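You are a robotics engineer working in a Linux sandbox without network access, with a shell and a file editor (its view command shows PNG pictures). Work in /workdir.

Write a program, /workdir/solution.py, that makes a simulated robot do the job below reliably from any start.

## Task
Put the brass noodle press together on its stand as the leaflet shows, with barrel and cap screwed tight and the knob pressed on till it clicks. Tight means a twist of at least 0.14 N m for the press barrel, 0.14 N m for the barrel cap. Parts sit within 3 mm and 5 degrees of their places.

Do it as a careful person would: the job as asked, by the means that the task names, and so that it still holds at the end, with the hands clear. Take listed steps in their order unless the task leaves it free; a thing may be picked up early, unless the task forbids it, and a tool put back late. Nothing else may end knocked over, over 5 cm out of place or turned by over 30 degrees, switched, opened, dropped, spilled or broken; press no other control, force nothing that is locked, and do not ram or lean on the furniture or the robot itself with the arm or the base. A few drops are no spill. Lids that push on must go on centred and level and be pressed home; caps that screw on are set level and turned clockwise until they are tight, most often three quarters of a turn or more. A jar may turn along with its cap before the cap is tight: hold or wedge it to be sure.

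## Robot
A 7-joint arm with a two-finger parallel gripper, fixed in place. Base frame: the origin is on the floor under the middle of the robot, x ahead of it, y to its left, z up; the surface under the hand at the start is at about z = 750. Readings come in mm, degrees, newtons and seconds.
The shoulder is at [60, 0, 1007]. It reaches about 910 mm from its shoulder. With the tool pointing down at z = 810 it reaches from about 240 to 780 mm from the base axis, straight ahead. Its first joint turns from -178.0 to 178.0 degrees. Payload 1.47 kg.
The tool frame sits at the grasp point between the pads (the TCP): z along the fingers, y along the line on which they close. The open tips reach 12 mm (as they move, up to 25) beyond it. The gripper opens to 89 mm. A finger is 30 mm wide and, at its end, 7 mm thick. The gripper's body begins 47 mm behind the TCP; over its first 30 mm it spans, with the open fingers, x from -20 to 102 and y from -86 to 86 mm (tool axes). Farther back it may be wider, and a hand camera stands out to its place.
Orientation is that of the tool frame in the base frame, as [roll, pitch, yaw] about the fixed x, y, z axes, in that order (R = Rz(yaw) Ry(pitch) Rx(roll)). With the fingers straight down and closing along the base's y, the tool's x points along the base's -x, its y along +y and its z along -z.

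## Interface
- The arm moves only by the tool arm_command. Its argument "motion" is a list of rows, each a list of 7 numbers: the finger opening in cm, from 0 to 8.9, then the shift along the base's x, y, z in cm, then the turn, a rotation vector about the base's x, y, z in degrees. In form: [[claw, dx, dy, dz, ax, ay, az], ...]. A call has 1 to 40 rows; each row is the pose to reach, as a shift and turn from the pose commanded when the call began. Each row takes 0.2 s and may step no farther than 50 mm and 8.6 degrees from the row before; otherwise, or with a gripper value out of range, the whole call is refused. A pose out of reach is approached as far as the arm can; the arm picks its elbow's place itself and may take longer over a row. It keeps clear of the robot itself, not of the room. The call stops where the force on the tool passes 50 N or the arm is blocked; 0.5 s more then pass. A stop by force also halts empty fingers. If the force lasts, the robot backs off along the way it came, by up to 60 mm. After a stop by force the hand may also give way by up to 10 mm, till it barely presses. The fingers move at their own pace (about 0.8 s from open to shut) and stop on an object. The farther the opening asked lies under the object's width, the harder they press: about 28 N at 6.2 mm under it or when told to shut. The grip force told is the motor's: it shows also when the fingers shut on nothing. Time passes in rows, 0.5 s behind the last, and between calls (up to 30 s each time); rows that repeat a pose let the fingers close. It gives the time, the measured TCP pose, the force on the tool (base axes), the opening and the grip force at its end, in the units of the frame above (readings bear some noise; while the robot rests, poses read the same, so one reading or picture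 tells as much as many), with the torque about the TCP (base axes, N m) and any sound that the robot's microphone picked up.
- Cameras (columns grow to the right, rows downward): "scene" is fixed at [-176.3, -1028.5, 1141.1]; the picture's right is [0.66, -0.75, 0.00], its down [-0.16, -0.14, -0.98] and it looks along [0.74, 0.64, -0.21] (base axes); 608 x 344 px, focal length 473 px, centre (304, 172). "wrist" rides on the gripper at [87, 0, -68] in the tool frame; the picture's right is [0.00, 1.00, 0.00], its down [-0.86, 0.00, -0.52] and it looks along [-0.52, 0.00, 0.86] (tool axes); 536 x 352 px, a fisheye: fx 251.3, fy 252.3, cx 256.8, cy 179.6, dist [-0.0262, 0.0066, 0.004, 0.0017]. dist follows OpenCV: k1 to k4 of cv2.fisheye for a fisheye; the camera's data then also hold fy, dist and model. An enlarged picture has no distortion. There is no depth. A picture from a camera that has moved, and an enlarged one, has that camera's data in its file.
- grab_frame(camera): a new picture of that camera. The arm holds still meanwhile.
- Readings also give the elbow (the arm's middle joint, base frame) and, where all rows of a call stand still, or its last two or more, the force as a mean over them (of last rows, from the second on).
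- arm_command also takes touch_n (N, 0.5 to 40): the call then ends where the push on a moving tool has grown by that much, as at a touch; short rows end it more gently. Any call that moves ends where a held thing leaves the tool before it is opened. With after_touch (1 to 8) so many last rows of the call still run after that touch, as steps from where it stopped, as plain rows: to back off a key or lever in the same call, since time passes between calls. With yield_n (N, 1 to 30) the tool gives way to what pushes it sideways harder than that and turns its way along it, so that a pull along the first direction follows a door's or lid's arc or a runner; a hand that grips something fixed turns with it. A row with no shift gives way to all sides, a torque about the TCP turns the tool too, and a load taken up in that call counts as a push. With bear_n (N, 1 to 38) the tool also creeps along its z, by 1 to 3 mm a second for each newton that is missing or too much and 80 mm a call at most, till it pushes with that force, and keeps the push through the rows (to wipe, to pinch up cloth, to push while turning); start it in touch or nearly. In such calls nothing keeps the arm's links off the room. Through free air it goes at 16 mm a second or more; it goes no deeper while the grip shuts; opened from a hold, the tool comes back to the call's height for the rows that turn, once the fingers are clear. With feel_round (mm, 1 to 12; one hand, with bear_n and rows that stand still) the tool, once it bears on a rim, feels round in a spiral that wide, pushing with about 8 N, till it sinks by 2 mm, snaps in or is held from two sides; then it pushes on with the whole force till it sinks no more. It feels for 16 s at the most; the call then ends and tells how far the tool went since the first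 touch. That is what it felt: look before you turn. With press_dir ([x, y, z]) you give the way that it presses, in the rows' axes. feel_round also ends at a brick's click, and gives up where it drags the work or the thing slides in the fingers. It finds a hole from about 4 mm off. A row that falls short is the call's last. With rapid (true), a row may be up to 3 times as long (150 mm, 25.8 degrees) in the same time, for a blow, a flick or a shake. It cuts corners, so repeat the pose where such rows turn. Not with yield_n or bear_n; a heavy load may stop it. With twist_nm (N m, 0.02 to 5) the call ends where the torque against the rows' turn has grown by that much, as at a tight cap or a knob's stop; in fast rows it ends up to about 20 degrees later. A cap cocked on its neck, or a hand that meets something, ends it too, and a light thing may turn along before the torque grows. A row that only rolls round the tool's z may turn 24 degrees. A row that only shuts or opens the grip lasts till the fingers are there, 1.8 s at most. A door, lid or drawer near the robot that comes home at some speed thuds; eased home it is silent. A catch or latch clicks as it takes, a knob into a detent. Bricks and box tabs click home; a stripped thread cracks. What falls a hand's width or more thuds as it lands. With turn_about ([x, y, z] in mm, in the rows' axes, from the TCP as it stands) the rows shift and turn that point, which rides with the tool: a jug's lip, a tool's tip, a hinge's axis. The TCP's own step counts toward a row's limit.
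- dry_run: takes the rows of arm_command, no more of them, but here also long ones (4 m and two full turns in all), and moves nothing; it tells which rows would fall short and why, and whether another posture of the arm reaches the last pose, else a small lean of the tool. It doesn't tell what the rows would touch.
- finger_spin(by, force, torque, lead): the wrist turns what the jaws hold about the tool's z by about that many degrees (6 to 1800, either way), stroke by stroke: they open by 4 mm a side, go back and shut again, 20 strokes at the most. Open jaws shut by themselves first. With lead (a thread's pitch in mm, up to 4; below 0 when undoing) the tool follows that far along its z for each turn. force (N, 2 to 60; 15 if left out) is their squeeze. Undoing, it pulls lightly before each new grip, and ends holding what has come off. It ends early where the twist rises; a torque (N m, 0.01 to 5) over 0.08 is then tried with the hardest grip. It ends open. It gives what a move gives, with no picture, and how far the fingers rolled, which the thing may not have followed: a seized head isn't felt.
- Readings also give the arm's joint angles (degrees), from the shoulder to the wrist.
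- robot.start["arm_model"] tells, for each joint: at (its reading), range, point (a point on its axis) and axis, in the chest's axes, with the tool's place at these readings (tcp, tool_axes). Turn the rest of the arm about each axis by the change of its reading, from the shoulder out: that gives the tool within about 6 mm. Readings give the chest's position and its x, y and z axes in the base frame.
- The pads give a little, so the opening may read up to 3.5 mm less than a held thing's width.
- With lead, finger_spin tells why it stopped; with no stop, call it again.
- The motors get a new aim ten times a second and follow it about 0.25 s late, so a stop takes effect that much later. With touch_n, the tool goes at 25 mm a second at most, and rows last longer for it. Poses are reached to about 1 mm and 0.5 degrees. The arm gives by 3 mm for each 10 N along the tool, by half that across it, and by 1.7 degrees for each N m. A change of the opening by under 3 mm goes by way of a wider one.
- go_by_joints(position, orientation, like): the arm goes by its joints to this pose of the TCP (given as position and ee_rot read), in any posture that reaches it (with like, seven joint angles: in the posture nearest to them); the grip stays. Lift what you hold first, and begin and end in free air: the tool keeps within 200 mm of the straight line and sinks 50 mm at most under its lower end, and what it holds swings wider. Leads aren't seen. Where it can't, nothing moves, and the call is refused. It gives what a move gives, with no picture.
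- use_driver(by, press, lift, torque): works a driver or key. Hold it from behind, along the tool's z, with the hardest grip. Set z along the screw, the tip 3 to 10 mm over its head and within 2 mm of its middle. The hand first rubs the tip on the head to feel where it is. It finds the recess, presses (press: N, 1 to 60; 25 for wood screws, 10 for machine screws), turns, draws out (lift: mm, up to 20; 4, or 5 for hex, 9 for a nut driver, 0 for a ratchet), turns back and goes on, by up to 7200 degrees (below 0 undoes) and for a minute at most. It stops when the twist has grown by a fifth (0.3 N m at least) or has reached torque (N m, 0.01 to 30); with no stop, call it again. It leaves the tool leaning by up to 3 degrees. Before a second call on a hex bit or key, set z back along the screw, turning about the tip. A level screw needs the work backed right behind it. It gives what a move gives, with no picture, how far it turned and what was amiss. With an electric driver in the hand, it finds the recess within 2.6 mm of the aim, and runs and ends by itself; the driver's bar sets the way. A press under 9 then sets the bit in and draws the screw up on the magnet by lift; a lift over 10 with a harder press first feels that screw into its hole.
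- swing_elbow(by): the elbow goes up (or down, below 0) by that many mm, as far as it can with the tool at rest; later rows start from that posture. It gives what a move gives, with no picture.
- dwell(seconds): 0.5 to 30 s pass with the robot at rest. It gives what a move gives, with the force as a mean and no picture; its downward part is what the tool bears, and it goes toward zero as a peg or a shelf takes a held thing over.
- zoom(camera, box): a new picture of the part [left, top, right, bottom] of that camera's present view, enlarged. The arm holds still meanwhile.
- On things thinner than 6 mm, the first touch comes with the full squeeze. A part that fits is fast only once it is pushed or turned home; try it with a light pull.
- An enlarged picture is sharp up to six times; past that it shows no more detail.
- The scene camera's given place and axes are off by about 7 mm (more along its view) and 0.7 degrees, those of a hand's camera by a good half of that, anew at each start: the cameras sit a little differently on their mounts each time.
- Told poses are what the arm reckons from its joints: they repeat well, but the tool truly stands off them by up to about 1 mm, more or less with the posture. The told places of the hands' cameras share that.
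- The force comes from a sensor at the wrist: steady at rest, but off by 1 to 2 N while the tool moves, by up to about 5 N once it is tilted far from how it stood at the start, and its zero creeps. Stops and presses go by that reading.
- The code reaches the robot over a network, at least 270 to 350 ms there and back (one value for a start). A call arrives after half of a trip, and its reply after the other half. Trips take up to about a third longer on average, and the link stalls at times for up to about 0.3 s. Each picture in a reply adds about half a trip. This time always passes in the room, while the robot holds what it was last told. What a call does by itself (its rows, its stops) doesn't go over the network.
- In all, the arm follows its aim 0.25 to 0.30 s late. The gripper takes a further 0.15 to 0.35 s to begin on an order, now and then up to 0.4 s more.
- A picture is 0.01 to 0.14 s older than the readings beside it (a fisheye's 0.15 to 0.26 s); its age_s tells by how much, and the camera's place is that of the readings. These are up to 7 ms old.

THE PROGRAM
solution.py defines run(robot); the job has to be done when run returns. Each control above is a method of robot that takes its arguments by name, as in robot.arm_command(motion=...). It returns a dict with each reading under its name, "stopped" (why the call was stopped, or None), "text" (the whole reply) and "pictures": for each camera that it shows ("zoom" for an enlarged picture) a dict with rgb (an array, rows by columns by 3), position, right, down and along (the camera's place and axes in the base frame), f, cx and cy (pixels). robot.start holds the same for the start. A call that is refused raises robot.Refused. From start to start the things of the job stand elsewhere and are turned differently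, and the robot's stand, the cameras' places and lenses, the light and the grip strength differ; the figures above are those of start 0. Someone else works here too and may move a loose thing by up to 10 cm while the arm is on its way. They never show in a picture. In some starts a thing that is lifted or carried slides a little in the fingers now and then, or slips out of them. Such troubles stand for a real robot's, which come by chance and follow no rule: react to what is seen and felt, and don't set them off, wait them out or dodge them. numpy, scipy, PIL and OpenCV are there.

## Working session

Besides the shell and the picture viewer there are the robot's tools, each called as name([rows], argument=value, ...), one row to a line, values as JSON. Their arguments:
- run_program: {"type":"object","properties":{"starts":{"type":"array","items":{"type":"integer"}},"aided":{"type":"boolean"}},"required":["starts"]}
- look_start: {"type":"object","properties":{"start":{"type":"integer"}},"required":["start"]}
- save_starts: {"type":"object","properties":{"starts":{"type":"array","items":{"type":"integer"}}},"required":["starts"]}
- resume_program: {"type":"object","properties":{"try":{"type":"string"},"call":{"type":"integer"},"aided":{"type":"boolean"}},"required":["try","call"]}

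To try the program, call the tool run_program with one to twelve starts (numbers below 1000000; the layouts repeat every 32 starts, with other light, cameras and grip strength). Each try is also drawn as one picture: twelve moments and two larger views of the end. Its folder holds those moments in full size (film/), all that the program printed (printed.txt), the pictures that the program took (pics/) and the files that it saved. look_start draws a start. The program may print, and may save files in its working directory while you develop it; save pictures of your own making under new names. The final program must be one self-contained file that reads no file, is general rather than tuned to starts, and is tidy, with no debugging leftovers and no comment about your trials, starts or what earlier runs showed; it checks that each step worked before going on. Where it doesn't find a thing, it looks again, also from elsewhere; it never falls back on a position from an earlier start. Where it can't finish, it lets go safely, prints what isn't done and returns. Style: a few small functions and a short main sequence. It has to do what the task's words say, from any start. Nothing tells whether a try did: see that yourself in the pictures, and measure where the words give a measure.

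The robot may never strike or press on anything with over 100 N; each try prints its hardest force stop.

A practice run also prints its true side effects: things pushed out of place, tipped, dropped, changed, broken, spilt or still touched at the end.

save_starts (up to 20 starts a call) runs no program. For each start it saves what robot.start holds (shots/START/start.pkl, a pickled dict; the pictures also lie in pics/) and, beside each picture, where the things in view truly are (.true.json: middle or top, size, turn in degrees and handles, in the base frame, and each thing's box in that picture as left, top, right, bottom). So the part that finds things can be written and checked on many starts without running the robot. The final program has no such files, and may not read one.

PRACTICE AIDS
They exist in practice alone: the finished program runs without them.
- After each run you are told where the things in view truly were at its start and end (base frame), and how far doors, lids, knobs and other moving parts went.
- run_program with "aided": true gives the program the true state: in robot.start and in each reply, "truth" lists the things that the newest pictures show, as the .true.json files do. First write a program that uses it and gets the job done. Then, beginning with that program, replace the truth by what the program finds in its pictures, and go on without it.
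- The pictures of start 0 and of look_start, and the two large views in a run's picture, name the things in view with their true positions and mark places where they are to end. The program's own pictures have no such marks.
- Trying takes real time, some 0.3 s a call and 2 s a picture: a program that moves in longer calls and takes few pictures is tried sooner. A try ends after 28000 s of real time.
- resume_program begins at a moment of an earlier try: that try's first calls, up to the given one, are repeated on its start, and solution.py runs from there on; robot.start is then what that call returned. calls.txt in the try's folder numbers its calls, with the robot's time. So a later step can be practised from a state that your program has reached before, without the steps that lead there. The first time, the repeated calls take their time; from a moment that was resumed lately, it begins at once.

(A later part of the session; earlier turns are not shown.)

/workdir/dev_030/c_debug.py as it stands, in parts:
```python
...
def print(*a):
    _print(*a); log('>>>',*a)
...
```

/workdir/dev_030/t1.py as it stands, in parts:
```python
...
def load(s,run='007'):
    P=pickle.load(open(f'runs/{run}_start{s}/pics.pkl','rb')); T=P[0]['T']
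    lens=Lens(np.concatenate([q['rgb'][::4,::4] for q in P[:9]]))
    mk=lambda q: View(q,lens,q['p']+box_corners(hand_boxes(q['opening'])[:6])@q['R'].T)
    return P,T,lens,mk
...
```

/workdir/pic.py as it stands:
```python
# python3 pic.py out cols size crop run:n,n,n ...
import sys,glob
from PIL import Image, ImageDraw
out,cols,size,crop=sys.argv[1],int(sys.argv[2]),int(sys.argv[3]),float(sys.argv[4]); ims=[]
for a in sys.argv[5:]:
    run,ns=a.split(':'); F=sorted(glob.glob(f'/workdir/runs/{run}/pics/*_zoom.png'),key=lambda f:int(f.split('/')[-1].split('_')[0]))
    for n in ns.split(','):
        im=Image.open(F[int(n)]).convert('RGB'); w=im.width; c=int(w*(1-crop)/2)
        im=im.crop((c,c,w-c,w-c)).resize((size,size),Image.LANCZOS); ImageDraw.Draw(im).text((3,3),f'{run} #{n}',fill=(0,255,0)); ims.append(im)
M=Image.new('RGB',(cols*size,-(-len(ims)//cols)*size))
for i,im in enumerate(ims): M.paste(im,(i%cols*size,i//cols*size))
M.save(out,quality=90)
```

run_program(starts=[18,20,50,82,52,59,170,173,161,58,51,171])

```text
start 18: the program ran to its end; ended at 1023 s after 341 calls; force stops 0; side effects: none; picture: runs/031_start18/film.png
truly, at the start (base frame, mm): press stand middle [619.0, -447.0, 780.0], turned -112.0 degrees; noodle die middle [480.0, -192.0, 769.0], turned -93.0 degrees; plunger middle [621.0, -329.0, 769.0], turned 8.0 degrees; press barrel middle [457.0, -280.0, 802.0], turned 11.0 degrees; barrel cap middle [544.0, -273.0, 766.0], turned -109.0 degrees; wooden knob middle [588.0, -8.0, 775.0], turned -175.0 degrees; press board middle [539.0, -94.0, 758.0], turned -93.0 degrees
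truly, at the end (base frame, mm): press stand middle [569.0, -412.0, 780.0], turned -115.0 degrees; plunger middle [569.0, -412.0, 872.0], turned -117.0 degrees; press barrel middle [569.0, -412.0, 845.0], turned 1.0 degrees; barrel cap middle [569.0, -412.0, 892.0], turned 36.0 degrees; wooden knob middle [569.0, -412.0, 935.0], turned 146.0 degrees; tumbler middle [730.0, -205.0, 796.0], turned -90.0 degrees; press board middle [539.0, -94.0, 758.0], turned -93.0 degrees; leaflet middle [870.0, -603.0, 883.0], turned -88.0 degrees
Setback: the cap is not where it was.
The press is put together.

start 20: the program ran to its end; ended at 767 s after 235 calls; force stops 0; side effects: none; picture: runs/031_start20/film.png
truly, at the start (base frame, mm): press stand middle [569.0, -239.0, 780.0], turned 149.0 degrees; noodle die middle [553.0, -40.0, 769.0], turned -90.0 degrees; plunger middle [712.0, -188.0, 763.0], turned 150.0 degrees; press barrel middle [473.0, -61.0, 803.0], turned -85.0 degrees; barrel cap middle [622.0, 234.0, 767.0], turned 147.0 degrees; wooden knob middle [519.0, 82.0, 775.0], turned 9.0 degrees; press board middle [608.0, 60.0, 758.0], turned -90.0 degrees; teaspoon middle [745.0, 80.0, 757.0], turned -84.0 degrees
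truly, at the end (base frame, mm): press stand middle [569.0, -240.0, 780.0], turned 149.0 degrees; plunger middle [569.0, -240.0, 872.0], turned 68.0 degrees; press barrel middle [569.0, -240.0, 845.0], turned -96.0 degrees; barrel cap middle [569.0, -240.0, 892.0], turned 62.0 degrees; wooden knob middle [569.0, -240.0, 935.0], turned -15.0 degrees; tumbler middle [780.0, -55.0, 796.0], turned -90.0 degrees; leaflet middle [891.0, -450.0, 883.0], turned -89.0 degrees; press board middle [608.0, 60.0, 758.0], turned -90.0 degrees
The press is put together.

start 50: the program ran to its end; ended at 1576 s after 585 calls; force stops 0; side effects: none; picture: runs/031_start50/film.png
truly, at the start (base frame, mm): press stand middle [619.0, -447.0, 780.0], turned -112.0 degrees; noodle die middle [480.0, -192.0, 769.0], turned -93.0 degrees; plunger middle [621.0, -329.0, 769.0], turned 8.0 degrees; press barrel middle [457.0, -280.0, 802.0], turned 11.0 degrees; barrel cap middle [544.0, -273.0, 766.0], turned -109.0 degrees; wooden knob middle [588.0, -8.0, 775.0], turned -175.0 degrees; press board middle [539.0, -94.0, 758.0], turned -93.0 degrees
truly, at the end (base frame, mm): press stand middle [574.0, -409.0, 780.0], turned -117.0 degrees; plunger middle [609.0, -318.0, 770.0], turned -10.0 degrees; press barrel middle [574.0, -409.0, 845.0], turned 2.0 degrees; barrel cap middle [544.0, -273.0, 766.0], turned -109.0 degrees; wooden knob middle [588.0, -8.0, 775.0], turned -175.0 degrees; tumbler middle [730.0, -205.0, 796.0], turned -90.0 degrees; press board middle [539.0, -94.0, 758.0], turned -92.0 degrees; teaspoon middle [695.0, -70.0, 757.0], turned -84.0 degrees; mug middle [865.0, -225.0, 797.0], turned 110.0 degrees
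Setback: the plunger is not where it was.
Setback: the plunger is not where it was.
Setback: the plunger is not where it was.
Setback: the plunger is not where it was.
Setback: the plunger is not where it was.
Setback: the plunger is not where it was.
Setback: the plunger is not where it was.
Setback: the plunger is not where it was.
Setback: the plunger is not where it was.
Setback: the plunger is not where it was.
Not done: fitting the plunger, cap, knob.

start 82: the program ran to its end; ended at 1098 s after 349 calls; force stops 0; side effects: none; picture: runs/031_start82/film.png
truly, at the start (base frame, mm): press stand middle [619.0, -447.0, 780.0], turned -112.0 degrees; noodle die middle [480.0, -192.0, 769.0], turned -93.0 degrees; plunger middle [621.0, -329.0, 769.0], turned 8.0 degrees; press barrel middle [457.0, -280.0, 802.0], turned 11.0 degrees; barrel cap middle [544.0, -273.0, 766.0], turned -109.0 degrees; wooden knob middle [588.0, -8.0, 775.0], turned -175.0 degrees; press board middle [539.0, -94.0, 758.0], turned -93.0 degrees; tumbler middle [730.0, -205.0, 796.0], turned -90.0 degrees; teaspoon middle [695.0, -70.0, 757.0], turned -84.0 degrees
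truly, at the end (base frame, mm): press stand middle [569.0, -415.0, 780.0], turned -117.0 degrees; plunger middle [569.0, -415.0, 872.0], turned 58.0 degrees; press barrel middle [569.0, -415.0, 845.0], turned 1.0 degrees; barrel cap middle [569.0, -415.0, 892.0], turned -87.0 degrees; wooden knob middle [569.0, -415.0, 935.0], turned 161.0 degrees; tumbler middle [730.0, -205.0, 796.0], turned -90.0 degrees; press board middle [539.0, -94.0, 758.0], turned -93.0 degrees; leaflet middle [870.0, -603.0, 883.0], turned -88.0 degrees
Setback: the plunger is not where it was.
The press is put together.

start 52: the program ran to its end; ended at 901 s after 288 calls; force stops 0; side effects: none; picture: runs/031_start52/film.png
truly, at the start (base frame, mm): press stand middle [569.0, -239.0, 780.0], turned 149.0 degrees; noodle die middle [553.0, -40.0, 769.0], turned -90.0 degrees; plunger middle [712.0, -188.0, 763.0], turned 150.0 degrees; press barrel middle [473.0, -61.0, 803.0], turned -85.0 degrees; barrel cap middle [622.0, 234.0, 767.0], turned 147.0 degrees; wooden knob middle [519.0, 82.0, 775.0], turned 9.0 degrees
truly, at the end (base frame, mm): press stand middle [571.0, -250.0, 780.0], turned 148.0 degrees; plunger middle [572.0, -250.0, 872.0], turned 66.0 degrees; press barrel middle [571.0, -250.0, 845.0], turned -97.0 degrees; barrel cap middle [571.0, -250.0, 892.0], turned 125.0 degrees; wooden knob middle [572.0, -250.0, 935.0], turned -17.0 degrees; tumbler middle [780.0, -55.0, 796.0], turned -90.0 degrees; leaflet middle [891.0, -450.0, 883.0], turned -89.0 degrees; press board middle [608.0, 60.0, 758.0], turned -90.0 degrees
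Setback: the cap slipped out of the fingers.
The press is put together.

start 59: the program ran to its end; ended at 879 s after 288 calls; force stops 0; side effects: none; picture: runs/031_start59/film.png
truly, at the start (base frame, mm): press stand middle [564.0, -252.0, 780.0], turned -134.0 degrees; noodle die middle [446.0, -37.0, 769.0], turned -86.0 degrees; plunger middle [402.0, -196.0, 763.0], turned 149.0 degrees; press barrel middle [572.0, -69.0, 805.0], turned -144.0 degrees; barrel cap middle [430.0, 115.0, 769.0], turned 92.0 degrees; wooden knob middle [507.0, 217.0, 775.0], turned -50.0 degrees
truly, at the end (base frame, mm): press stand middle [563.0, -251.0, 780.0], turned -138.0 degrees; plunger middle [564.0, -251.0, 872.0], turned -144.0 degrees; press barrel middle [563.0, -251.0, 845.0], turned -99.0 degrees; barrel cap middle [563.0, -251.0, 892.0], turned 39.0 degrees; wooden knob middle [564.0, -251.0, 935.0], turned -75.0 degrees; leaflet middle [790.0, -450.0, 883.0], turned -91.0 degrees; tumbler middle [680.0, -55.0, 796.0], turned -90.0 degrees; mug middle [815.0, -75.0, 797.0], turned 110.0 degrees
Setback: the cap slipped out of the fingers.
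The press is put together.

start 170: the program ran to its end; ended at 910 s after 286 calls; force stops 0; side effects: none; picture: runs/031_start170/film.png
truly, at the start (base frame, mm): press stand middle [583.0, -292.0, 780.0], turned -30.0 degrees; noodle die middle [493.0, -46.0, 769.0], turned -91.0 degrees; plunger middle [562.0, -188.0, 770.0], turned -2.0 degrees; press barrel middle [471.0, 35.0, 805.0], turned -103.0 degrees; barrel cap middle [429.0, 120.0, 768.0], turned -86.0 degrees; wooden knob middle [464.0, -174.0, 767.0], turned 36.0 degrees; press board middle [550.0, 54.0, 758.0], turned -91.0 degrees
truly, at the end (base frame, mm): press stand middle [583.0, -292.0, 780.0], turned -30.0 degrees; press barrel middle [583.0, -292.0, 845.0], turned -132.0 degrees; barrel cap middle [583.0, -292.0, 892.0], turned 170.0 degrees; wooden knob middle [584.0, -293.0, 935.0], turned -34.0 degrees; leaflet middle [826.0, -455.0, 883.0], turned -85.0 degrees; tumbler middle [730.0, -55.0, 796.0], turned -90.0 degrees
The press is put together.

start 173: the program ran to its end; ended at 1450 s after 490 calls; force stops 0; side effects: none; picture: runs/031_start173/film.png
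truly, at the start (base frame, mm): press stand middle [520.0, -313.0, 780.0], turned 37.0 degrees; noodle die middle [499.0, -92.0, 769.0], turned -88.0 degrees; plunger middle [638.0, -237.0, 763.0], turned 35.0 degrees; press barrel middle [732.0, -223.0, 797.0], turned -37.0 degrees; barrel cap middle [488.0, -10.0, 769.0], turned -82.0 degrees; wooden knob middle [560.0, 237.0, 767.0], turned -145.0 degrees; press board middle [551.0, 10.0, 758.0], turned -88.0 degrees
truly, at the end (base frame, mm): press stand middle [520.0, -313.0, 780.0], turned 35.0 degrees; plunger middle [521.0, -313.0, 872.0], turned 73.0 degrees; press barrel middle [520.0, -313.0, 845.0], turned -22.0 degrees; barrel cap middle [520.0, -313.0, 892.0], turned -170.0 degrees; wooden knob middle [521.0, -313.0, 935.0], turned -105.0 degrees; leaflet middle [832.0, -502.0, 883.0], turned -85.0 degrees; tumbler middle [730.0, -105.0, 796.0], turned -90.0 degrees
Setback: the die slipped out of the fingers.
Setback: the barrel slipped out of the fingers.
Setback: the cap slipped out of the fingers.
Setback: the cap slipped out of the fingers.
The press is put together.

start 161: the program ran to its end; ended at 749 s after 234 calls; force stops 0; side effects: none; picture: runs/031_start161/film.png
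truly, at the start (base frame, mm): press stand middle [573.0, -392.0, 780.0], turned 23.0 degrees; noodle die middle [487.0, -139.0, 769.0], turned -89.0 degrees; plunger middle [552.0, 214.0, 763.0], turned 36.0 degrees; press barrel middle [572.0, -167.0, 805.0], turned 123.0 degrees; barrel cap middle [466.0, -60.0, 769.0], turned 46.0 degrees; wooden knob middle [556.0, -40.0, 775.0], turned -53.0 degrees; press board middle [540.0, -38.0, 758.0], turned -89.0 degrees; tumbler middle [730.0, -155.0, 796.0], turned -90.0 degrees; teaspoon middle [695.0, -20.0, 757.0], turned -84.0 degrees
truly, at the end (base frame, mm): press stand middle [573.0, -391.0, 780.0], turned 22.0 degrees; press barrel middle [573.0, -391.0, 845.0], turned 101.0 degrees; barrel cap middle [573.0, -391.0, 892.0], turned -5.0 degrees; wooden knob middle [573.0, -391.0, 935.0], turned -89.0 degrees; leaflet middle [809.0, -552.0, 883.0], turned -92.0 degrees; tumbler middle [730.0, -155.0, 796.0], turned -90.0 degrees
The press is put together.

start 58: the program ran to its end; ended at 837 s after 272 calls; force stops 0; side effects: none; picture: runs/031_start58/film.png
truly, at the start (base frame, mm): press stand middle [569.0, -222.0, 780.0], turned -154.0 degrees; noodle die middle [553.0, 10.0, 769.0], turned -90.0 degrees; plunger middle [505.0, 226.0, 817.0], turned 48.0 degrees; press barrel middle [665.0, -40.0, 805.0], turned -103.0 degrees; barrel cap middle [625.0, 138.0, 769.0], turned 16.0 degrees; wooden knob middle [653.0, 343.0, 767.0], turned -24.0 degrees; press board middle [608.0, 110.0, 758.0], turned -90.0 degrees; tumbler middle [780.0, -5.0, 796.0], turned -90.0 degrees; teaspoon middle [745.0, 130.0, 757.0], turned -84.0 degrees
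truly, at the end (base frame, mm): press stand middle [569.0, -220.0, 780.0], turned -161.0 degrees; plunger middle [569.0, -221.0, 872.0], turned 22.0 degrees; press barrel middle [569.0, -220.0, 845.0], turned -117.0 degrees; barrel cap middle [569.0, -220.0, 892.0], turned 156.0 degrees; wooden knob middle [569.0, -221.0, 935.0], turned -170.0 degrees; tumbler middle [780.0, -5.0, 796.0], turned -90.0 degrees; leaflet middle [895.0, -413.0, 883.0], turned -95.0 degrees
The press is put together.

start 51: the program ran to its end; ended at 829 s after 257 calls; force stops 0; side effects: none; picture: runs/031_start51/film.png
truly, at the start (base frame, mm): press stand middle [504.0, -435.0, 780.0], turned -176.0 degrees; noodle die middle [448.0, -209.0, 769.0], turned -89.0 degrees; plunger middle [433.0, 134.0, 809.0], turned 124.0 degrees; press barrel middle [523.0, -182.0, 805.0], turned 107.0 degrees; barrel cap middle [406.0, -47.0, 769.0], turned -31.0 degrees; wooden knob middle [451.0, -342.0, 767.0], turned -134.0 degrees; press board middle [501.0, -108.0, 758.0], turned -89.0 degrees; teaspoon middle [645.0, -70.0, 757.0], turned -84.0 degrees; tumbler middle [680.0, -205.0, 796.0], turned -90.0 degrees
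truly, at the end (base frame, mm): press stand middle [504.0, -435.0, 780.0], turned -177.0 degrees; plunger middle [504.0, -435.0, 872.0], turned 65.0 degrees; press barrel middle [504.0, -435.0, 845.0], turned 78.0 degrees; barrel cap middle [504.0, -435.0, 892.0], turned -60.0 degrees; wooden knob middle [504.0, -435.0, 935.0], turned -77.0 degrees; tumbler middle [680.0, -205.0, 796.0], turned -90.0 degrees; leaflet middle [801.0, -613.0, 883.0], turned -86.0 degrees; bread crumb middle [760.0, -350.0, 752.0], turned -90.0 degrees
The press is put together.

start 171: the program ran to its end; ended at 892 s after 284 calls; force stops 0; side effects: none; picture: runs/031_start171/film.png
truly, at the start (base frame, mm): press stand middle [515.0, -437.0, 780.0], turned 106.0 degrees; noodle die middle [503.0, -190.0, 769.0], turned -90.0 degrees; plunger middle [584.0, -135.0, 817.0], turned 16.0 degrees; press barrel middle [674.0, -366.0, 797.0], turned 60.0 degrees; barrel cap middle [432.0, -51.0, 767.0], turned -142.0 degrees; wooden knob middle [422.0, -195.0, 767.0], turned -49.0 degrees; press board middle [558.0, -90.0, 758.0], turned -90.0 degrees
truly, at the end (base frame, mm): press stand middle [515.0, -437.0, 780.0], turned 106.0 degrees; plunger middle [515.0, -438.0, 872.0], turned -12.0 degrees; press barrel middle [515.0, -437.0, 845.0], turned -144.0 degrees; barrel cap middle [515.0, -437.0, 892.0], turned -162.0 degrees; wooden knob middle [515.0, -438.0, 935.0], turned -63.0 degrees; tumbler middle [730.0, -205.0, 796.0], turned -90.0 degrees; bread crumb middle [810.0, -350.0, 752.0], turned -90.0 degrees
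Setback: the cap slipped out of the fingers.
The press is put together.
```

```bash
cd /workdir; grep -i "plunger\|stand \|Setback" runs/031_start50/log.txt | cut -c1-160; echo; grep -i "plunger\|stand \|Setback\|set down" runs/031_start82/log.txt | cut -c1-160; echo;  grep -i "plunger\|stand \|Setback\|set down" runs/031_start18/log.txt | cut -c1-160; echo; grep -v "offset\|taken\|survey" runs/031_start52/log.txt | cut -c1-160 | head -70
```

```text
78 stand 0.50 [ 619.4 -445.7  750. ] tilt 0.0 to -44 [-2.12 -4.16  4.44] [ 0.12 -0.07 -0.15]
78 survey plunger 0.31 [ 482.  -188.7  763.3] tilt 3.5 to -80
78 grip stand cost 142 bite 2.2 yaw -67 slant -15 rest 0
120 last look stand 0.54 [ 619.5 -445.5  750. ] tilt 0.0 to -44 #14
211 stand 0.54 [ 574.6 -408.5  750. ] tilt 0.0 to -44 [-2.85 -4.    4.62] [ 0.14  0.07 -0.1 ]
211 survey plunger 0.32 [ 481.4 -188.9  764.6] tilt 7.8 to 9
490 locate plunger 0.00 [ 479.6 -190.3  772.4] tilt 15.9 to -8 #50
490 >>> Setback: the plunger is not where it was.
587 stand 0.52 [ 574.9 -408.1  750. ] tilt 0.0 to -49 [-2.99 -3.98  4.92] [ 0.2   0.1  -0.15]
587 survey plunger 0.28 [ 617.6 -275.   770.6] tilt 91.4 to 79
626 locate plunger 0.23 [ 617.3 -274.6  770.5] tilt 89.2 to 77 #70
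626 >>> Setback: the plunger is not where it was.
705 stand 0.52 [ 574.7 -408.1  750. ] tilt 0.0 to -44 [-2.98 -3.79  4.93] [ 0.2   0.09 -0.15]
705 survey plunger 0.29 [ 616.8 -274.5  770.1] tilt 91.1 to 78
740 locate plunger 0.24 [ 616.8 -274.6  769.9] tilt 89.2 to 77 #87
740 >>> Setback: the plunger is not where it was.
820 stand 0.52 [ 574.9 -408.2  750. ] tilt 0.0 to -42 [-3.   -4.28  5.08] [ 0.17  0.12 -0.19]
820 survey plunger 0.29 [ 617.1 -274.5  770. ] tilt 91.8 to 78
855 locate plunger 0.22 [ 617.4 -274.7  769.1] tilt 87.0 to 77 #104
855 >>> Setback: the plunger is not where it was.
951 stand 0.51 [ 574.9 -407.9  750. ] tilt 0.0 to -49 [-2.76 -3.91  5.06] [ 0.18  0.06 -0.17]
951 survey plunger 0.32 [ 575.3 -407.9  821.9] tilt 0.4 to 178
986 locate plunger 0.00 [ 576.6 -408.1  812. ] tilt 1.3 to 161 #124
986 >>> Setback: the plunger is not where it was.
1065 stand 0.50 [ 574.7 -408.1  750. ] tilt 0.0 to -54 [-3.08 -3.8   5.25] [ 0.21  0.1  -0.11]
1065 survey plunger 0.28 [ 617.8 -275.   770.2] tilt 91.4 to 78
1099 locate plunger 0.24 [ 616.8 -274.6  769.8] tilt 90.1 to 76 #141
1099 >>> Setback: the plunger is not where it was.
1177 stand 0.52 [ 574.8 -408.   750. ] tilt 0.0 to -47 [-2.94 -4.17  5.08] [ 0.17  0.08 -0.15]
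1177 survey plunger 0.28 [ 617.1 -274.5  770.5] tilt 92.0 to 78
1210 locate plunger 0.23 [ 617.  -275.2  769.1] tilt 89.3 to 79 #158
1210 >>> Setback: the plunger is not where it was.
1306 stand 0.51 [ 574.9 -408.3  750. ] tilt 0.0 to -48 [-2.75 -3.97  4.88] [ 0.18  0.05 -0.13]
1306 survey plunger 0.28 [ 617.7 -275.1  770.6] tilt 91.9 to 78
1344 locate plunger 0.23 [ 617.2 -274.7  770.4] tilt 89.6 to 77 #178
1344 >>> Setback: the plunger is not where it was.
1422 stand 0.53 [ 574.7 -408.   750. ] tilt 0.0 to -48 [-3.16 -3.62  4.95] [ 0.22  0.11 -0.17]
1422 survey plunger 0.29 [ 616.6 -274.4  769.7] tilt 90.9 to 78
1457 locate plunger 0.23 [ 617.  -274.8  770.3] tilt 90.4 to 76 #195
1457 >>> Setback: the plunger is not where it was.
1535 stand 0.54 [ 575.  -408.1  750. ] tilt 0.0 to -36 [-2.93 -4.08  4.87] [ 0.18  0.11 -0.26]
1535 survey plunger 0.30 [ 616.9 -274.6  770.5] tilt 92.1 to 77
1573 locate plunger 0.21 [ 618.  -274.4  769.4] tilt 87.6 to 77 #212
1573 >>> Setback: the plunger is not where it was.
1573 >>> Not done: fitting the plunger, cap, knob.

80 stand 0.47 [ 619.4 -446.5  750. ] tilt 0.0 to -36 [ 0.79 -5.74 13.77] [-0.09  0.26  0.11]
80 survey plunger 0.29 [ 483.2 -190.1  762.5] tilt 2.0 to -93
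80 grip stand cost 142 bite 2.2 yaw -67 slant -15 rest 0
122 last look stand 0.51 [ 619.5 -446.9  750. ] tilt 0.0 to -36 #14
220 stand 0.49 [ 569.2 -415.   750. ] tilt 0.0 to -58 [ 0.8  -5.44 13.99] [-0.02  0.25  0.2 ]
220 survey plunger 0.30 [ 483.5 -193.1  764.7] tilt 3.7 to 87
512 locate plunger 0.00 [ 481.9 -191.   766.5] tilt 6.8 to -104 #50
512 >>> Setback: the plunger is not where it was.
615 stand 0.48 [ 569.2 -415.   750. ] tilt 0.0 to -69 [ 0.75 -4.99 14.13] [0.05 0.25 0.22]
615 survey plunger 0.29 [ 619.6 -261.8  769.8] tilt 92.4 to -108
654 locate plunger 0.38 [ 620.6 -261.4  770.2] tilt 89.9 to -104 #70
654 offset plunger [  27.    52.5 -146.5] 89.9
654 grip plunger cost 293 bite 7.8 yaw 106 slant 80 rest 98
672 last look plunger 0.42 [ 620.6 -260.9  770. ] tilt 89.9 to -104 #73
688 set down [476. -93. 788.] 0.7
704 locate plunger 0.41 [463.6 -40.5 779.7] tilt 98.4 to -76 #74
704 offset plunger [ -80.   274.9 -152.5] 98.4
704 grip plunger cost 141 bite 7.8 yaw -63 slant -78 rest 0
718 last look plunger 0.47 [463.6 -40.8 779.3] tilt 98.4 to -76 #77
735 set down [ 459. -156.  811.] 0.9
753 locate plunger 0.48 [ 464.5 -139.2  759. ] tilt 0.1 to -140 #78
753 offset plunger [-104.8  275.7  -54. ] 0.1
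753 grip plunger cost 0 bite 9.5 yaw -56 slant 0 rest 0
764 last look plunger 0.51 [ 464.4 -139.4  759. ] tilt 0.0 to -66 #81
775 hold plunger 0.44 [-1.000e-01  0.000e+00  1.093e+02] tilt 176.8 to -0 was [  0.    0.  109.8] 0.44 #83
785 insert plunger proud 2.5 True
802 locate plunger 0.47 [ 569.3 -415.5  812.8] tilt 0.2 to 141 #84
802 offset plunger [-0.2 -0.2 -0.2] 0.2

75 stand 0.43 [ 619.8 -446.1  750. ] tilt 0.0 to -35 [-3.26 -0.81  1.83] [-0.51 -0.02  0.28]
75 survey plunger 0.27 [ 618.4 -269.7  768.3] tilt 92.9 to -90
116 locate plunger 0.26 [ 618.1 -269.1  768.8] tilt 90.5 to -87 #14
116 grip plunger cost 164 bite 10 yaw -57 slant -81 rest 0
131 last look plunger 0.32 [ 618.2 -269.3  768.7] tilt 90.5 to -87 #17
147 set down [480.  23. 810.] -1.4
150 grip stand cost 142 bite 2.2 yaw -67 slant -15 rest 0
166 last look stand 0.42 [ 619.5 -445.9  750. ] tilt 0.0 to -35 #18
258 stand 0.44 [ 569.9 -410.9  750. ] tilt 0.0 to -69 [-2.57 -0.14  1.65] [-0.44 -0.11  0.19]
258 survey plunger 0.50 [480.4   9.1 760.7] tilt 0.2 to -37
538 locate plunger 0.44 [480.6   9.1 759.1] tilt 0.2 to -28 #54
538 offset plunger [-88.9 419.7 -53.9] 0.2
538 grip plunger cost 0 bite 9.5 yaw -61 slant 0 rest 0
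549 last look plunger 0.37 [480.6   8.5 759.1] tilt 0.0 to -90 #57
560 hold plunger 0.50 [ -1.   -0.  110.1] tilt 179.5 to 0 was [ -0.5   0.  110. ] 0.5 #59
569 insert plunger proud 1.1 True
585 locate plunger 0.41 [ 569.9 -410.2  813. ] tilt 0.2 to -152 #60
585 offset plunger [-0.3  0.3 -0. ] 0.2
609 >>> Setback: the cap is not where it was.
706 stand 0.41 [ 570.2 -410.5  750. ] tilt 0.0 to -74 [-2.6  -0.22  1.85] [-0.42 -0.1   0.15]

79 stand 0.44 [ 568.9 -239.6  750. ] tilt 0.0 to -26 [-1.71 -2.29 -3.69] [0.02 0.08 0.43]
122 locate die 0.56 [553.  -40.3 766.8] tilt 0.6 to -83 #14
122 grip die cost 34 bite 2.5 yaw 5 slant 0 rest 0
136 last look die 0.56 [553.4 -40.  766.6] tilt 0.0 to -4 #17
145 press 0.47 [ 569.5 -240.   750. ] tilt 0.0 to -26 #18
145 hold die 0.68 [ 0.8 -0.  25.3] tilt 179.9 to 0 was [-0.5  0.  25.5] 0.68 #19
150 insert die proud 1.5 True
166 press 0.42 [ 569.  -239.5  750. ] tilt 0.0 to -27 #20
166 locate die 0.47 [ 568.9 -239.4  808.2] tilt 2.4 to 142 #20
180 locate barrel 0.48 [482.  -61.1 756.3] tilt 10.9 to 179 #23
180 grip barrel cost 0 bite 20.0 yaw -66 slant 0 rest 0
192 last look barrel 0.51 [482.4 -61.4 756.4] tilt 10.9 to 179 #26
203 press 0.43 [ 569.5 -239.8  750. ] tilt 0.0 to -27 #27
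203 hold barrel 0.52 [-0.7  0.  79. ] tilt 179.3 to -0 was [-0.1  0.  78.8] 0.52 #28
208 insert barrel proud 6.6 True
224 press 0.43 [ 569.  -239.5  750. ] tilt 0.0 to -28 #29
224 locate barrel 0.49 [ 569.1 -239.6  803.5] tilt 0.1 to 162 #29
282    ! fingers rolled: 540.0
336    ! fingers rolled: 492.0 stopped: the twist at the wrist rose to the torque asked for
349 press 0.41 [ 569.2 -239.   750. ] tilt 0.0 to -32 #32
349 locate barrel 0.46 [ 569.3 -239.1  797.8] tilt 0.1 to -164 #32
363 locate plunger 0.34 [ 706.8 -130.2  772. ] tilt 98.5 to -85 #35
363 grip plunger cost 156 bite 8.8 yaw -69 slant -83 rest 0
375 last look plunger 0.24 [ 707.4 -129.9  772.2] tilt 98.5 to -85 #38
396 set down [623. 104. 810.] 4.4
416 locate plunger 0.41 [618.6 124.4 758.9] tilt 0.1 to -107 #39
416 grip plunger cost 0 bite 9.5 yaw -73 slant 0 rest 0
426 last look plunger 0.43 [619.  124.2 758.9] tilt 0.0 to -2 #42
437 press 0.42 [ 571.4 -250.5  750. ] tilt 0.0 to -14 #43
437 hold plunger 0.44 [  0.6   0.  110.1] tilt 179.4 to 0 was [  0.2   0.  110.1] 0.44 #44
447 insert plunger proud 0.8 True
463 press 0.41 [ 571.2 -250.3  750. ] tilt 0.0 to -22 #45
463 locate plunger 0.42 [ 571.1 -250.3  812.7] tilt 0.1 to -124 #45
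481 locate cap 0.58 [622.1 231.2 756.6] tilt 12.6 to 90 #48
481 grip cap cost 10 bite 6.5 yaw -23 slant 0 rest 0
494 last look cap 0.52 [622.6 232.  756.4] tilt 12.6 to 90 #51
503    ! stopped in row 9: the held thing left the tool; the commanded pose is now the measured one
503 >>> Setback: the cap slipped out of the fingers.
583 stand 0.43 [ 571.3 -250.1  750. ] tilt 0.0 to -166 [-1.1  -1.77 -3.25] [ 0.12 -0.01  0.39]
614 locate cap 0.61 [618.  211.4 758.9] tilt 1.0 to 16 #66
614 grip cap cost 9 bite 6.5 yaw -81 slant 0 rest 0
630 last look cap 0.60 [618.2 211.5 758.9] tilt 0.0 to -66 #69
643 press 0.44 [ 571.5 -250.4  750. ] tilt 0.0 to -165 #70
643 hold cap 0.60 [-0.9 -0.  25.6] tilt 179.0 to 0 was [-0.5  0.  24.3] 0.6 #71
650 insert cap proud 6.6 True
666 press 0.39 [ 571.3 -250.   750. ] tilt 0.0 to -163 #72
666 locate cap 0.49 [ 571.3 -250.2  886.2] tilt 1.5 to 54 #72
721    ! fingers rolled: 540.0
772    ! fingers rolled: 492.0 stopped: the twist at the wrist rose to the torque asked for
785 press 0.41 [ 571.3 -250.1  750. ] tilt 0.0 to -161 #75
785 locate cap 0.53 [ 571.5 -250.3  880.3] tilt 1.4 to 105 #75
802 locate knob 0.38 [519.2  81.2 757.9] tilt 1.3 to 127 #78
802 grip knob cost 7 bite 7.5 yaw -70 slant 0 rest 0
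813 last look knob 0.53 [519.   81.7 757.8] tilt 0.0 to -62 #81
826 press 0.43 [ 571.5 -250.3  750. ] tilt 0.0 to -160 #82
826 hold knob 0.54 [-1.1  0.  36.8] tilt 179.2 to 0 was [-0.5 -0.  37.1] 0.54 #83
831 insert knob proud 11.4 True
834    ! heard: snap stopped in row 5: it sank and bears again, or is held from two sides; the commanded pose is now the measured one
835 insert knob proud 0.0 True
852 press 0.42 [ 571.4 -250.1  750. ] tilt 0.0 to -164 #84
852 locate knob 0.35 [ 570.9 -249.5  915. ] tilt 2.6 to -68 #84
879 pull 3.03
897 press 0.41 [ 571.4 -250.1  750. ] tilt 0.0 to -165 #87
897 locate knob 0.39 [ 571.5 -251.5  915.1] tilt 2.4 to 75 #87
897 >>> The press is put together.
```

```bash
cd /workdir && awk '$1>362 && $1<440' runs/031_start52/trace.txt | cut -c1-250; echo; grep "set down" runs/031_start20/log.txt; awk '$1>370 && $1<420' runs/031_start20/trace.txt | cut -c1-200; python3 - <<'E'
import pickle
s=pickle.load(open('/workdir/shots/0/start.pkl','rb')); print(s['arm_model'])
E
ls runs/031_start52/film
```

```text
362.8 [638.0, -221.4, 965.0] [-179.9, 0.2, -136.2] F [0.0, 0.0, 0.3] M [0.0, 0.01, 0.01] o 88.7 0.1 J [1, 33, -32, 76, 18, 75, 106] []
368.4 [517.2, -128.6, 1099.5] [-180.0, -0.2, -84.7] F [0.0, 0.0, 0.1] M [0.01, 0.0, 0.02] o 27.5 0.1 J [10, 0, -26, 96, 0, 85, 69] []
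370.3 [589.3, -149.3, 1100.1] [179.9, -0.2, -84.5] F [-0.2, 0.0, 0.2] M [-0.01, -0.02, 0.0] o 27.5 0.1 J [-15, 16, -1, 75, 0, 89, 69] []
375.3 [712.9, -193.1, 816.8] [179.9, 15.4, -84.5] F [0.6, 0.1, 0.7] M [-0.04, 0.1, 0.03] o 27.5 0.1 J [-22, 62, 3, 46, 11, 79, 61] []
378.8 [712.5, -183.3, 780.7] [-179.7, 15.0, -84.4] F [0.6, 0.0, 0.9] M [-0.03, 0.09, 0.02] o 27.5 0.1 J [-22, 62, 3, 52, 12, 72, 60] []
380.7 [712.3, -183.4, 780.5] [-179.7, 15.0, -84.4] F [0.4, 0.2, 0.5] M [-0.06, 0.05, 0.01] o 13.6 27.8 J [-22, 62, 3, 53, 12, 72, 60] []
386.5 [631.8, 13.3, 819.6] [-179.9, -0.1, -15.7] F [0.0, -0.5, -2.5] M [0.05, -0.05, 0.0] o 13.6 27.4 J [-10, 30, 13, 103, -9, 48, 23] []
391.6 [622.9, 103.6, 877.8] [-179.9, -37.9, 101.9] F [0.9, 0.2, -2.3] M [-0.06, 0.11, 0.08] o 13.6 27.9 J [-42, 44, 52, 95, 5, 62, -102] []
394.3 [623.2, 104.0, 829.8] [-177.8, -83.4, 99.7] F [1.8, 1.1, -2.0] M [-0.17, 0.03, 0.28] o 13.6 27.9 J [-48, 78, 56, 77, 20, 79, -119] []
396.5 [623.5, 103.7, 814.0] [179.3, -83.7, 102.6] F [1.6, 0.9, 0.3] M [-0.15, 0.03, 0.27] o 13.6 27.9 J [-47, 80, 55, 76, 19, 80, -120] ["stopped in row 6: the force on the tool changed by as much as was asked; the commanded pose now lies on the row'
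398.5 [623.5, 103.7, 814.0] [179.3, -83.7, 102.7] F [1.7, 1.0, 0.7] M [-0.11, 0.04, 0.27] o 27.2 0.1 J [-47, 80, 55, 76, 19, 80, -120] []
400.0 [627.1, 80.1, 816.4] [-179.7, -83.8, 101.7] F [1.8, 0.9, 0.5] M [-0.07, 0.05, 0.29] o 27.2 0.1 J [-47, 81, 54, 72, 19, 84, -119] []
405.0 [598.3, 143.8, 929.2] [-179.9, 0.1, 132.1] F [-0.1, -0.3, 0.2] M [0.05, 0.0, 0.0] o 88.7 0.1 J [-27, 26, 50, 99, -22, 65, -102] []
406.3 [598.0, 143.8, 965.5] [180.0, 0.1, 132.0] F [-0.1, -0.3, 0.2] M [0.05, 0.01, 0.0] o 88.7 0.1 J [-27, 24, 51, 95, -20, 70, -104] []
411.0 [654.7, 126.8, 964.5] [-179.6, 0.0, 12.0] F [0.0, -0.1, 0.2] M [0.03, 0.02, 0.01] o 88.7 0.0 J [-8, 30, 27, 80, -13, 73, 8] []
415.9 [608.9, 86.8, 964.5] [179.9, 0.1, -107.9] F [0.1, 0.0, 0.3] M [0.0, 0.02, 0.01] o 88.7 0.1 J [-1, 17, 11, 96, -3, 67, 119] []
421.2 [523.9, 102.9, 1099.8] [179.8, 0.0, -59.9] F [0.1, -0.4, 0.2] M [0.06, 0.01, 0.0] o 26.5 0.1 J [-2, 0, 15, 95, 0, 85, 72] []
422.7 [597.6, 119.8, 1100.5] [179.9, 0.2, -59.9] F [0.2, -0.1, 0.1] M [0.02, 0.04, 0.0] o 26.5 0.1 J [12, 16, 0, 74, 0, 90, 72] []
425.8 [618.1, 124.0, 921.6] [179.9, -0.2, -59.9] F [-0.1, 0.2, 0.3] M [-0.02, 0.0, 0.0] o 26.5 0.0 J [13, 22, 0, 96, 0, 62, 72] []
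430.1 [618.3, 124.3, 868.7] [-179.7, 0.0, -60.4] F [0.1, 0.0, 0.5] M [0.01, 0.01, 0.0] o 26.5 0.1 J [13, 25, 0, 101, 0, 54, 73] []
432.1 [618.4, 124.4, 869.0] [-179.7, 0.0, -60.4] F [0.3, 0.1, 0.5] M [0.0, 0.05, 0.0] o 13.9 28.0 J [13, 25, 0, 100, 0, 54, 73] []
436.6 [565.7, -193.4, 1014.2] [179.9, -0.2, -84.7] F [0.0, 0.2, -2.6] M [-0.01, 0.01, 0.0] o 13.9 27.9 J [-8, 13, -15, 94, 3, 74, 62] []

401 set down [624. 117. 809.] 0.8
371.0 [516.7, -127.8, 1099.5] [179.9, 0.0, -84.4] F [0.2, -0.1, -0.5] M [0.02, 0.0, 0.01] o 27.4 0.1 J [10, 0, -26, 96, 0, 85, 69] []
372.8 [589.9, -148.9, 1099.7] [180.0, -0.1, -84.5] F [0.3, -0.1, 0.1] M [0.02, 0.03, 0.0] o 27.4 0.0 J [-15, 16, 0, 75, 0, 89, 69] []
378.5 [712.7, -193.0, 817.4] [179.9, 15.0, -84.5] F [-0.2, -0.1, -0.6] M [0.04, -0.04, 0.0] o 27.4 0.1 J [-22, 62, 3, 47, 11, 79, 61] []
382.8 [710.6, -183.0, 778.8] [179.9, 15.1, -84.5] F [-0.3, -0.2, -0.4] M [0.05, -0.04, 0.0] o 27.4 0.1 J [-22, 62, 3, 53, 11, 72, 60] []
384.7 [710.7, -182.7, 779.0] [179.9, 15.1, -84.5] F [0.1, -0.1, -0.3] M [0.05, -0.05, 0.0] o 13.7 27.5 J [-22, 62, 3, 53, 11, 72, 60] []
390.6 [623.4, 35.9, 819.1] [-179.7, 0.3, -7.7] F [0.1, -0.2, -3.2] M [0.03, -0.03, 0.01] o 13.7 27.6 J [-10, 29, 15, 104, -9, 48, 17] []
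395.5 [623.6, 116.7, 877.5] [-179.8, -37.9, 103.4] F [-1.0, 0.5, -3.7] M [0.06, -0.12, -0.05] o 13.7 28.0 J [-40, 44, 51, 93, 5, 63, -102] []
398.2 [624.1, 116.5, 828.5] [178.5, -83.5, 104.9] F [-1.3, 1.6, -4.6] M [0.19, -0.02, -0.12] o 13.7 27.7 J [-45, 79, 55, 75, 20, 80, -119] []
400.6 [623.5, 116.8, 810.2] [-178.7, -83.8, 102.2] F [-1.3, 1.5, -2.1] M [0.21, -0.03, -0.13] o 13.7 28.1 J [-44, 81, 54, 74, 20, 81, -120] ["stopped in row 7: the force on the tool changed by as much
402.3 [623.5, 116.8, 810.2] [-178.8, -83.8, 102.3] F [-1.3, 1.4, -2.0] M [0.27, 0.0, -0.12] o 27.4 0.0 J [-44, 81, 54, 74, 20, 81, -120] []
403.8 [628.3, 94.2, 813.9] [-178.6, -83.9, 102.3] F [-1.2, 1.7, -2.0] M [0.26, 0.0, -0.1] o 27.4 0.0 J [-44, 82, 54, 69, 19, 85, -119] []
408.6 [596.4, 154.9, 928.3] [179.6, 0.5, 133.1] F [0.0, -0.4, -0.5] M [0.06, -0.01, 0.01] o 88.9 0.0 J [-25, 26, 49, 99, -22, 64, -102] []
409.9 [596.2, 155.4, 964.0] [179.6, 0.4, 132.9] F [0.1, -0.2, -0.4] M [0.04, 0.01, 0.01] o 88.9 0.0 J [-25, 24, 50, 96, -20, 69, -104] []
415.0 [655.7, 139.2, 964.8] [-179.7, 0.0, 13.5] F [0.1, -0.2, -0.4] M [0.04, 0.01, 0.01] o 88.9 0.0 J [-6, 31, 26, 79, -13, 74, 7] []
419.9 [609.1, 97.3, 965.2] [-180.0, 0.0, -107.1] F [0.0, 0.0, -0.6] M [0.01, -0.02, 0.01] o 88.9 0.0 J [1, 17, 10, 96, -3, 68, 119] []
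{'at': [89.91, -34.93, -71.58, 114.28, -33.42, 80.05, -151.47], 'range': [[-175.0, 175.0], [-116.0, 118.0], [-175.0, 175.0], [-3.0, 181.0], [-175.0, 175.0], [-95.0, 178.0], [-175.0, 175.0]], 'point': [[60.0, 0.0, 0.0], [60.0, 0.0, 0.0], [59.7, -167.8, 240.2], [109.6, -154.2, 249.7], [436.2, -25.4, 254.4], [436.2, -25.4, 254.4], [503.0, 11.0, 157.5]], 'axis': [[0.0, 0.0, 1.0], [-1.0, 0.0015, 0.0], [-0.0009, -0.5726, 0.8198], [-0.3149, 0.7783, 0.5432], [0.8655, 0.4704, -0.1722], [-0.4774, 0.8787, 0.0008], [0.0001, 0.001, -1.0]], 'slides': [False, False, False, False, False, False, False], 'tcp': [503.0, 11.1, 7.7], 'tool_axes': [[-1.0, 0.0002, -0.0001], [0.0002, 1.0, 0.001], [0.0001, 0.001, -1.0]]}
00_0s.png
01_27s.png
02_49s.png
03_79s.png
04_136s.png
05_170s.png
06_215s.png
07_354s.png
08_445s.png
09_555s.png
10_721s.png
11_901s.png
```

```bash
cd /workdir && python3 pic.py /tmp/m.png 4 400 1 031_start50:70,71,72,124 031_start18:14,15,16,17 031_start52:35,36,37,38
```

```text
(no output)
```

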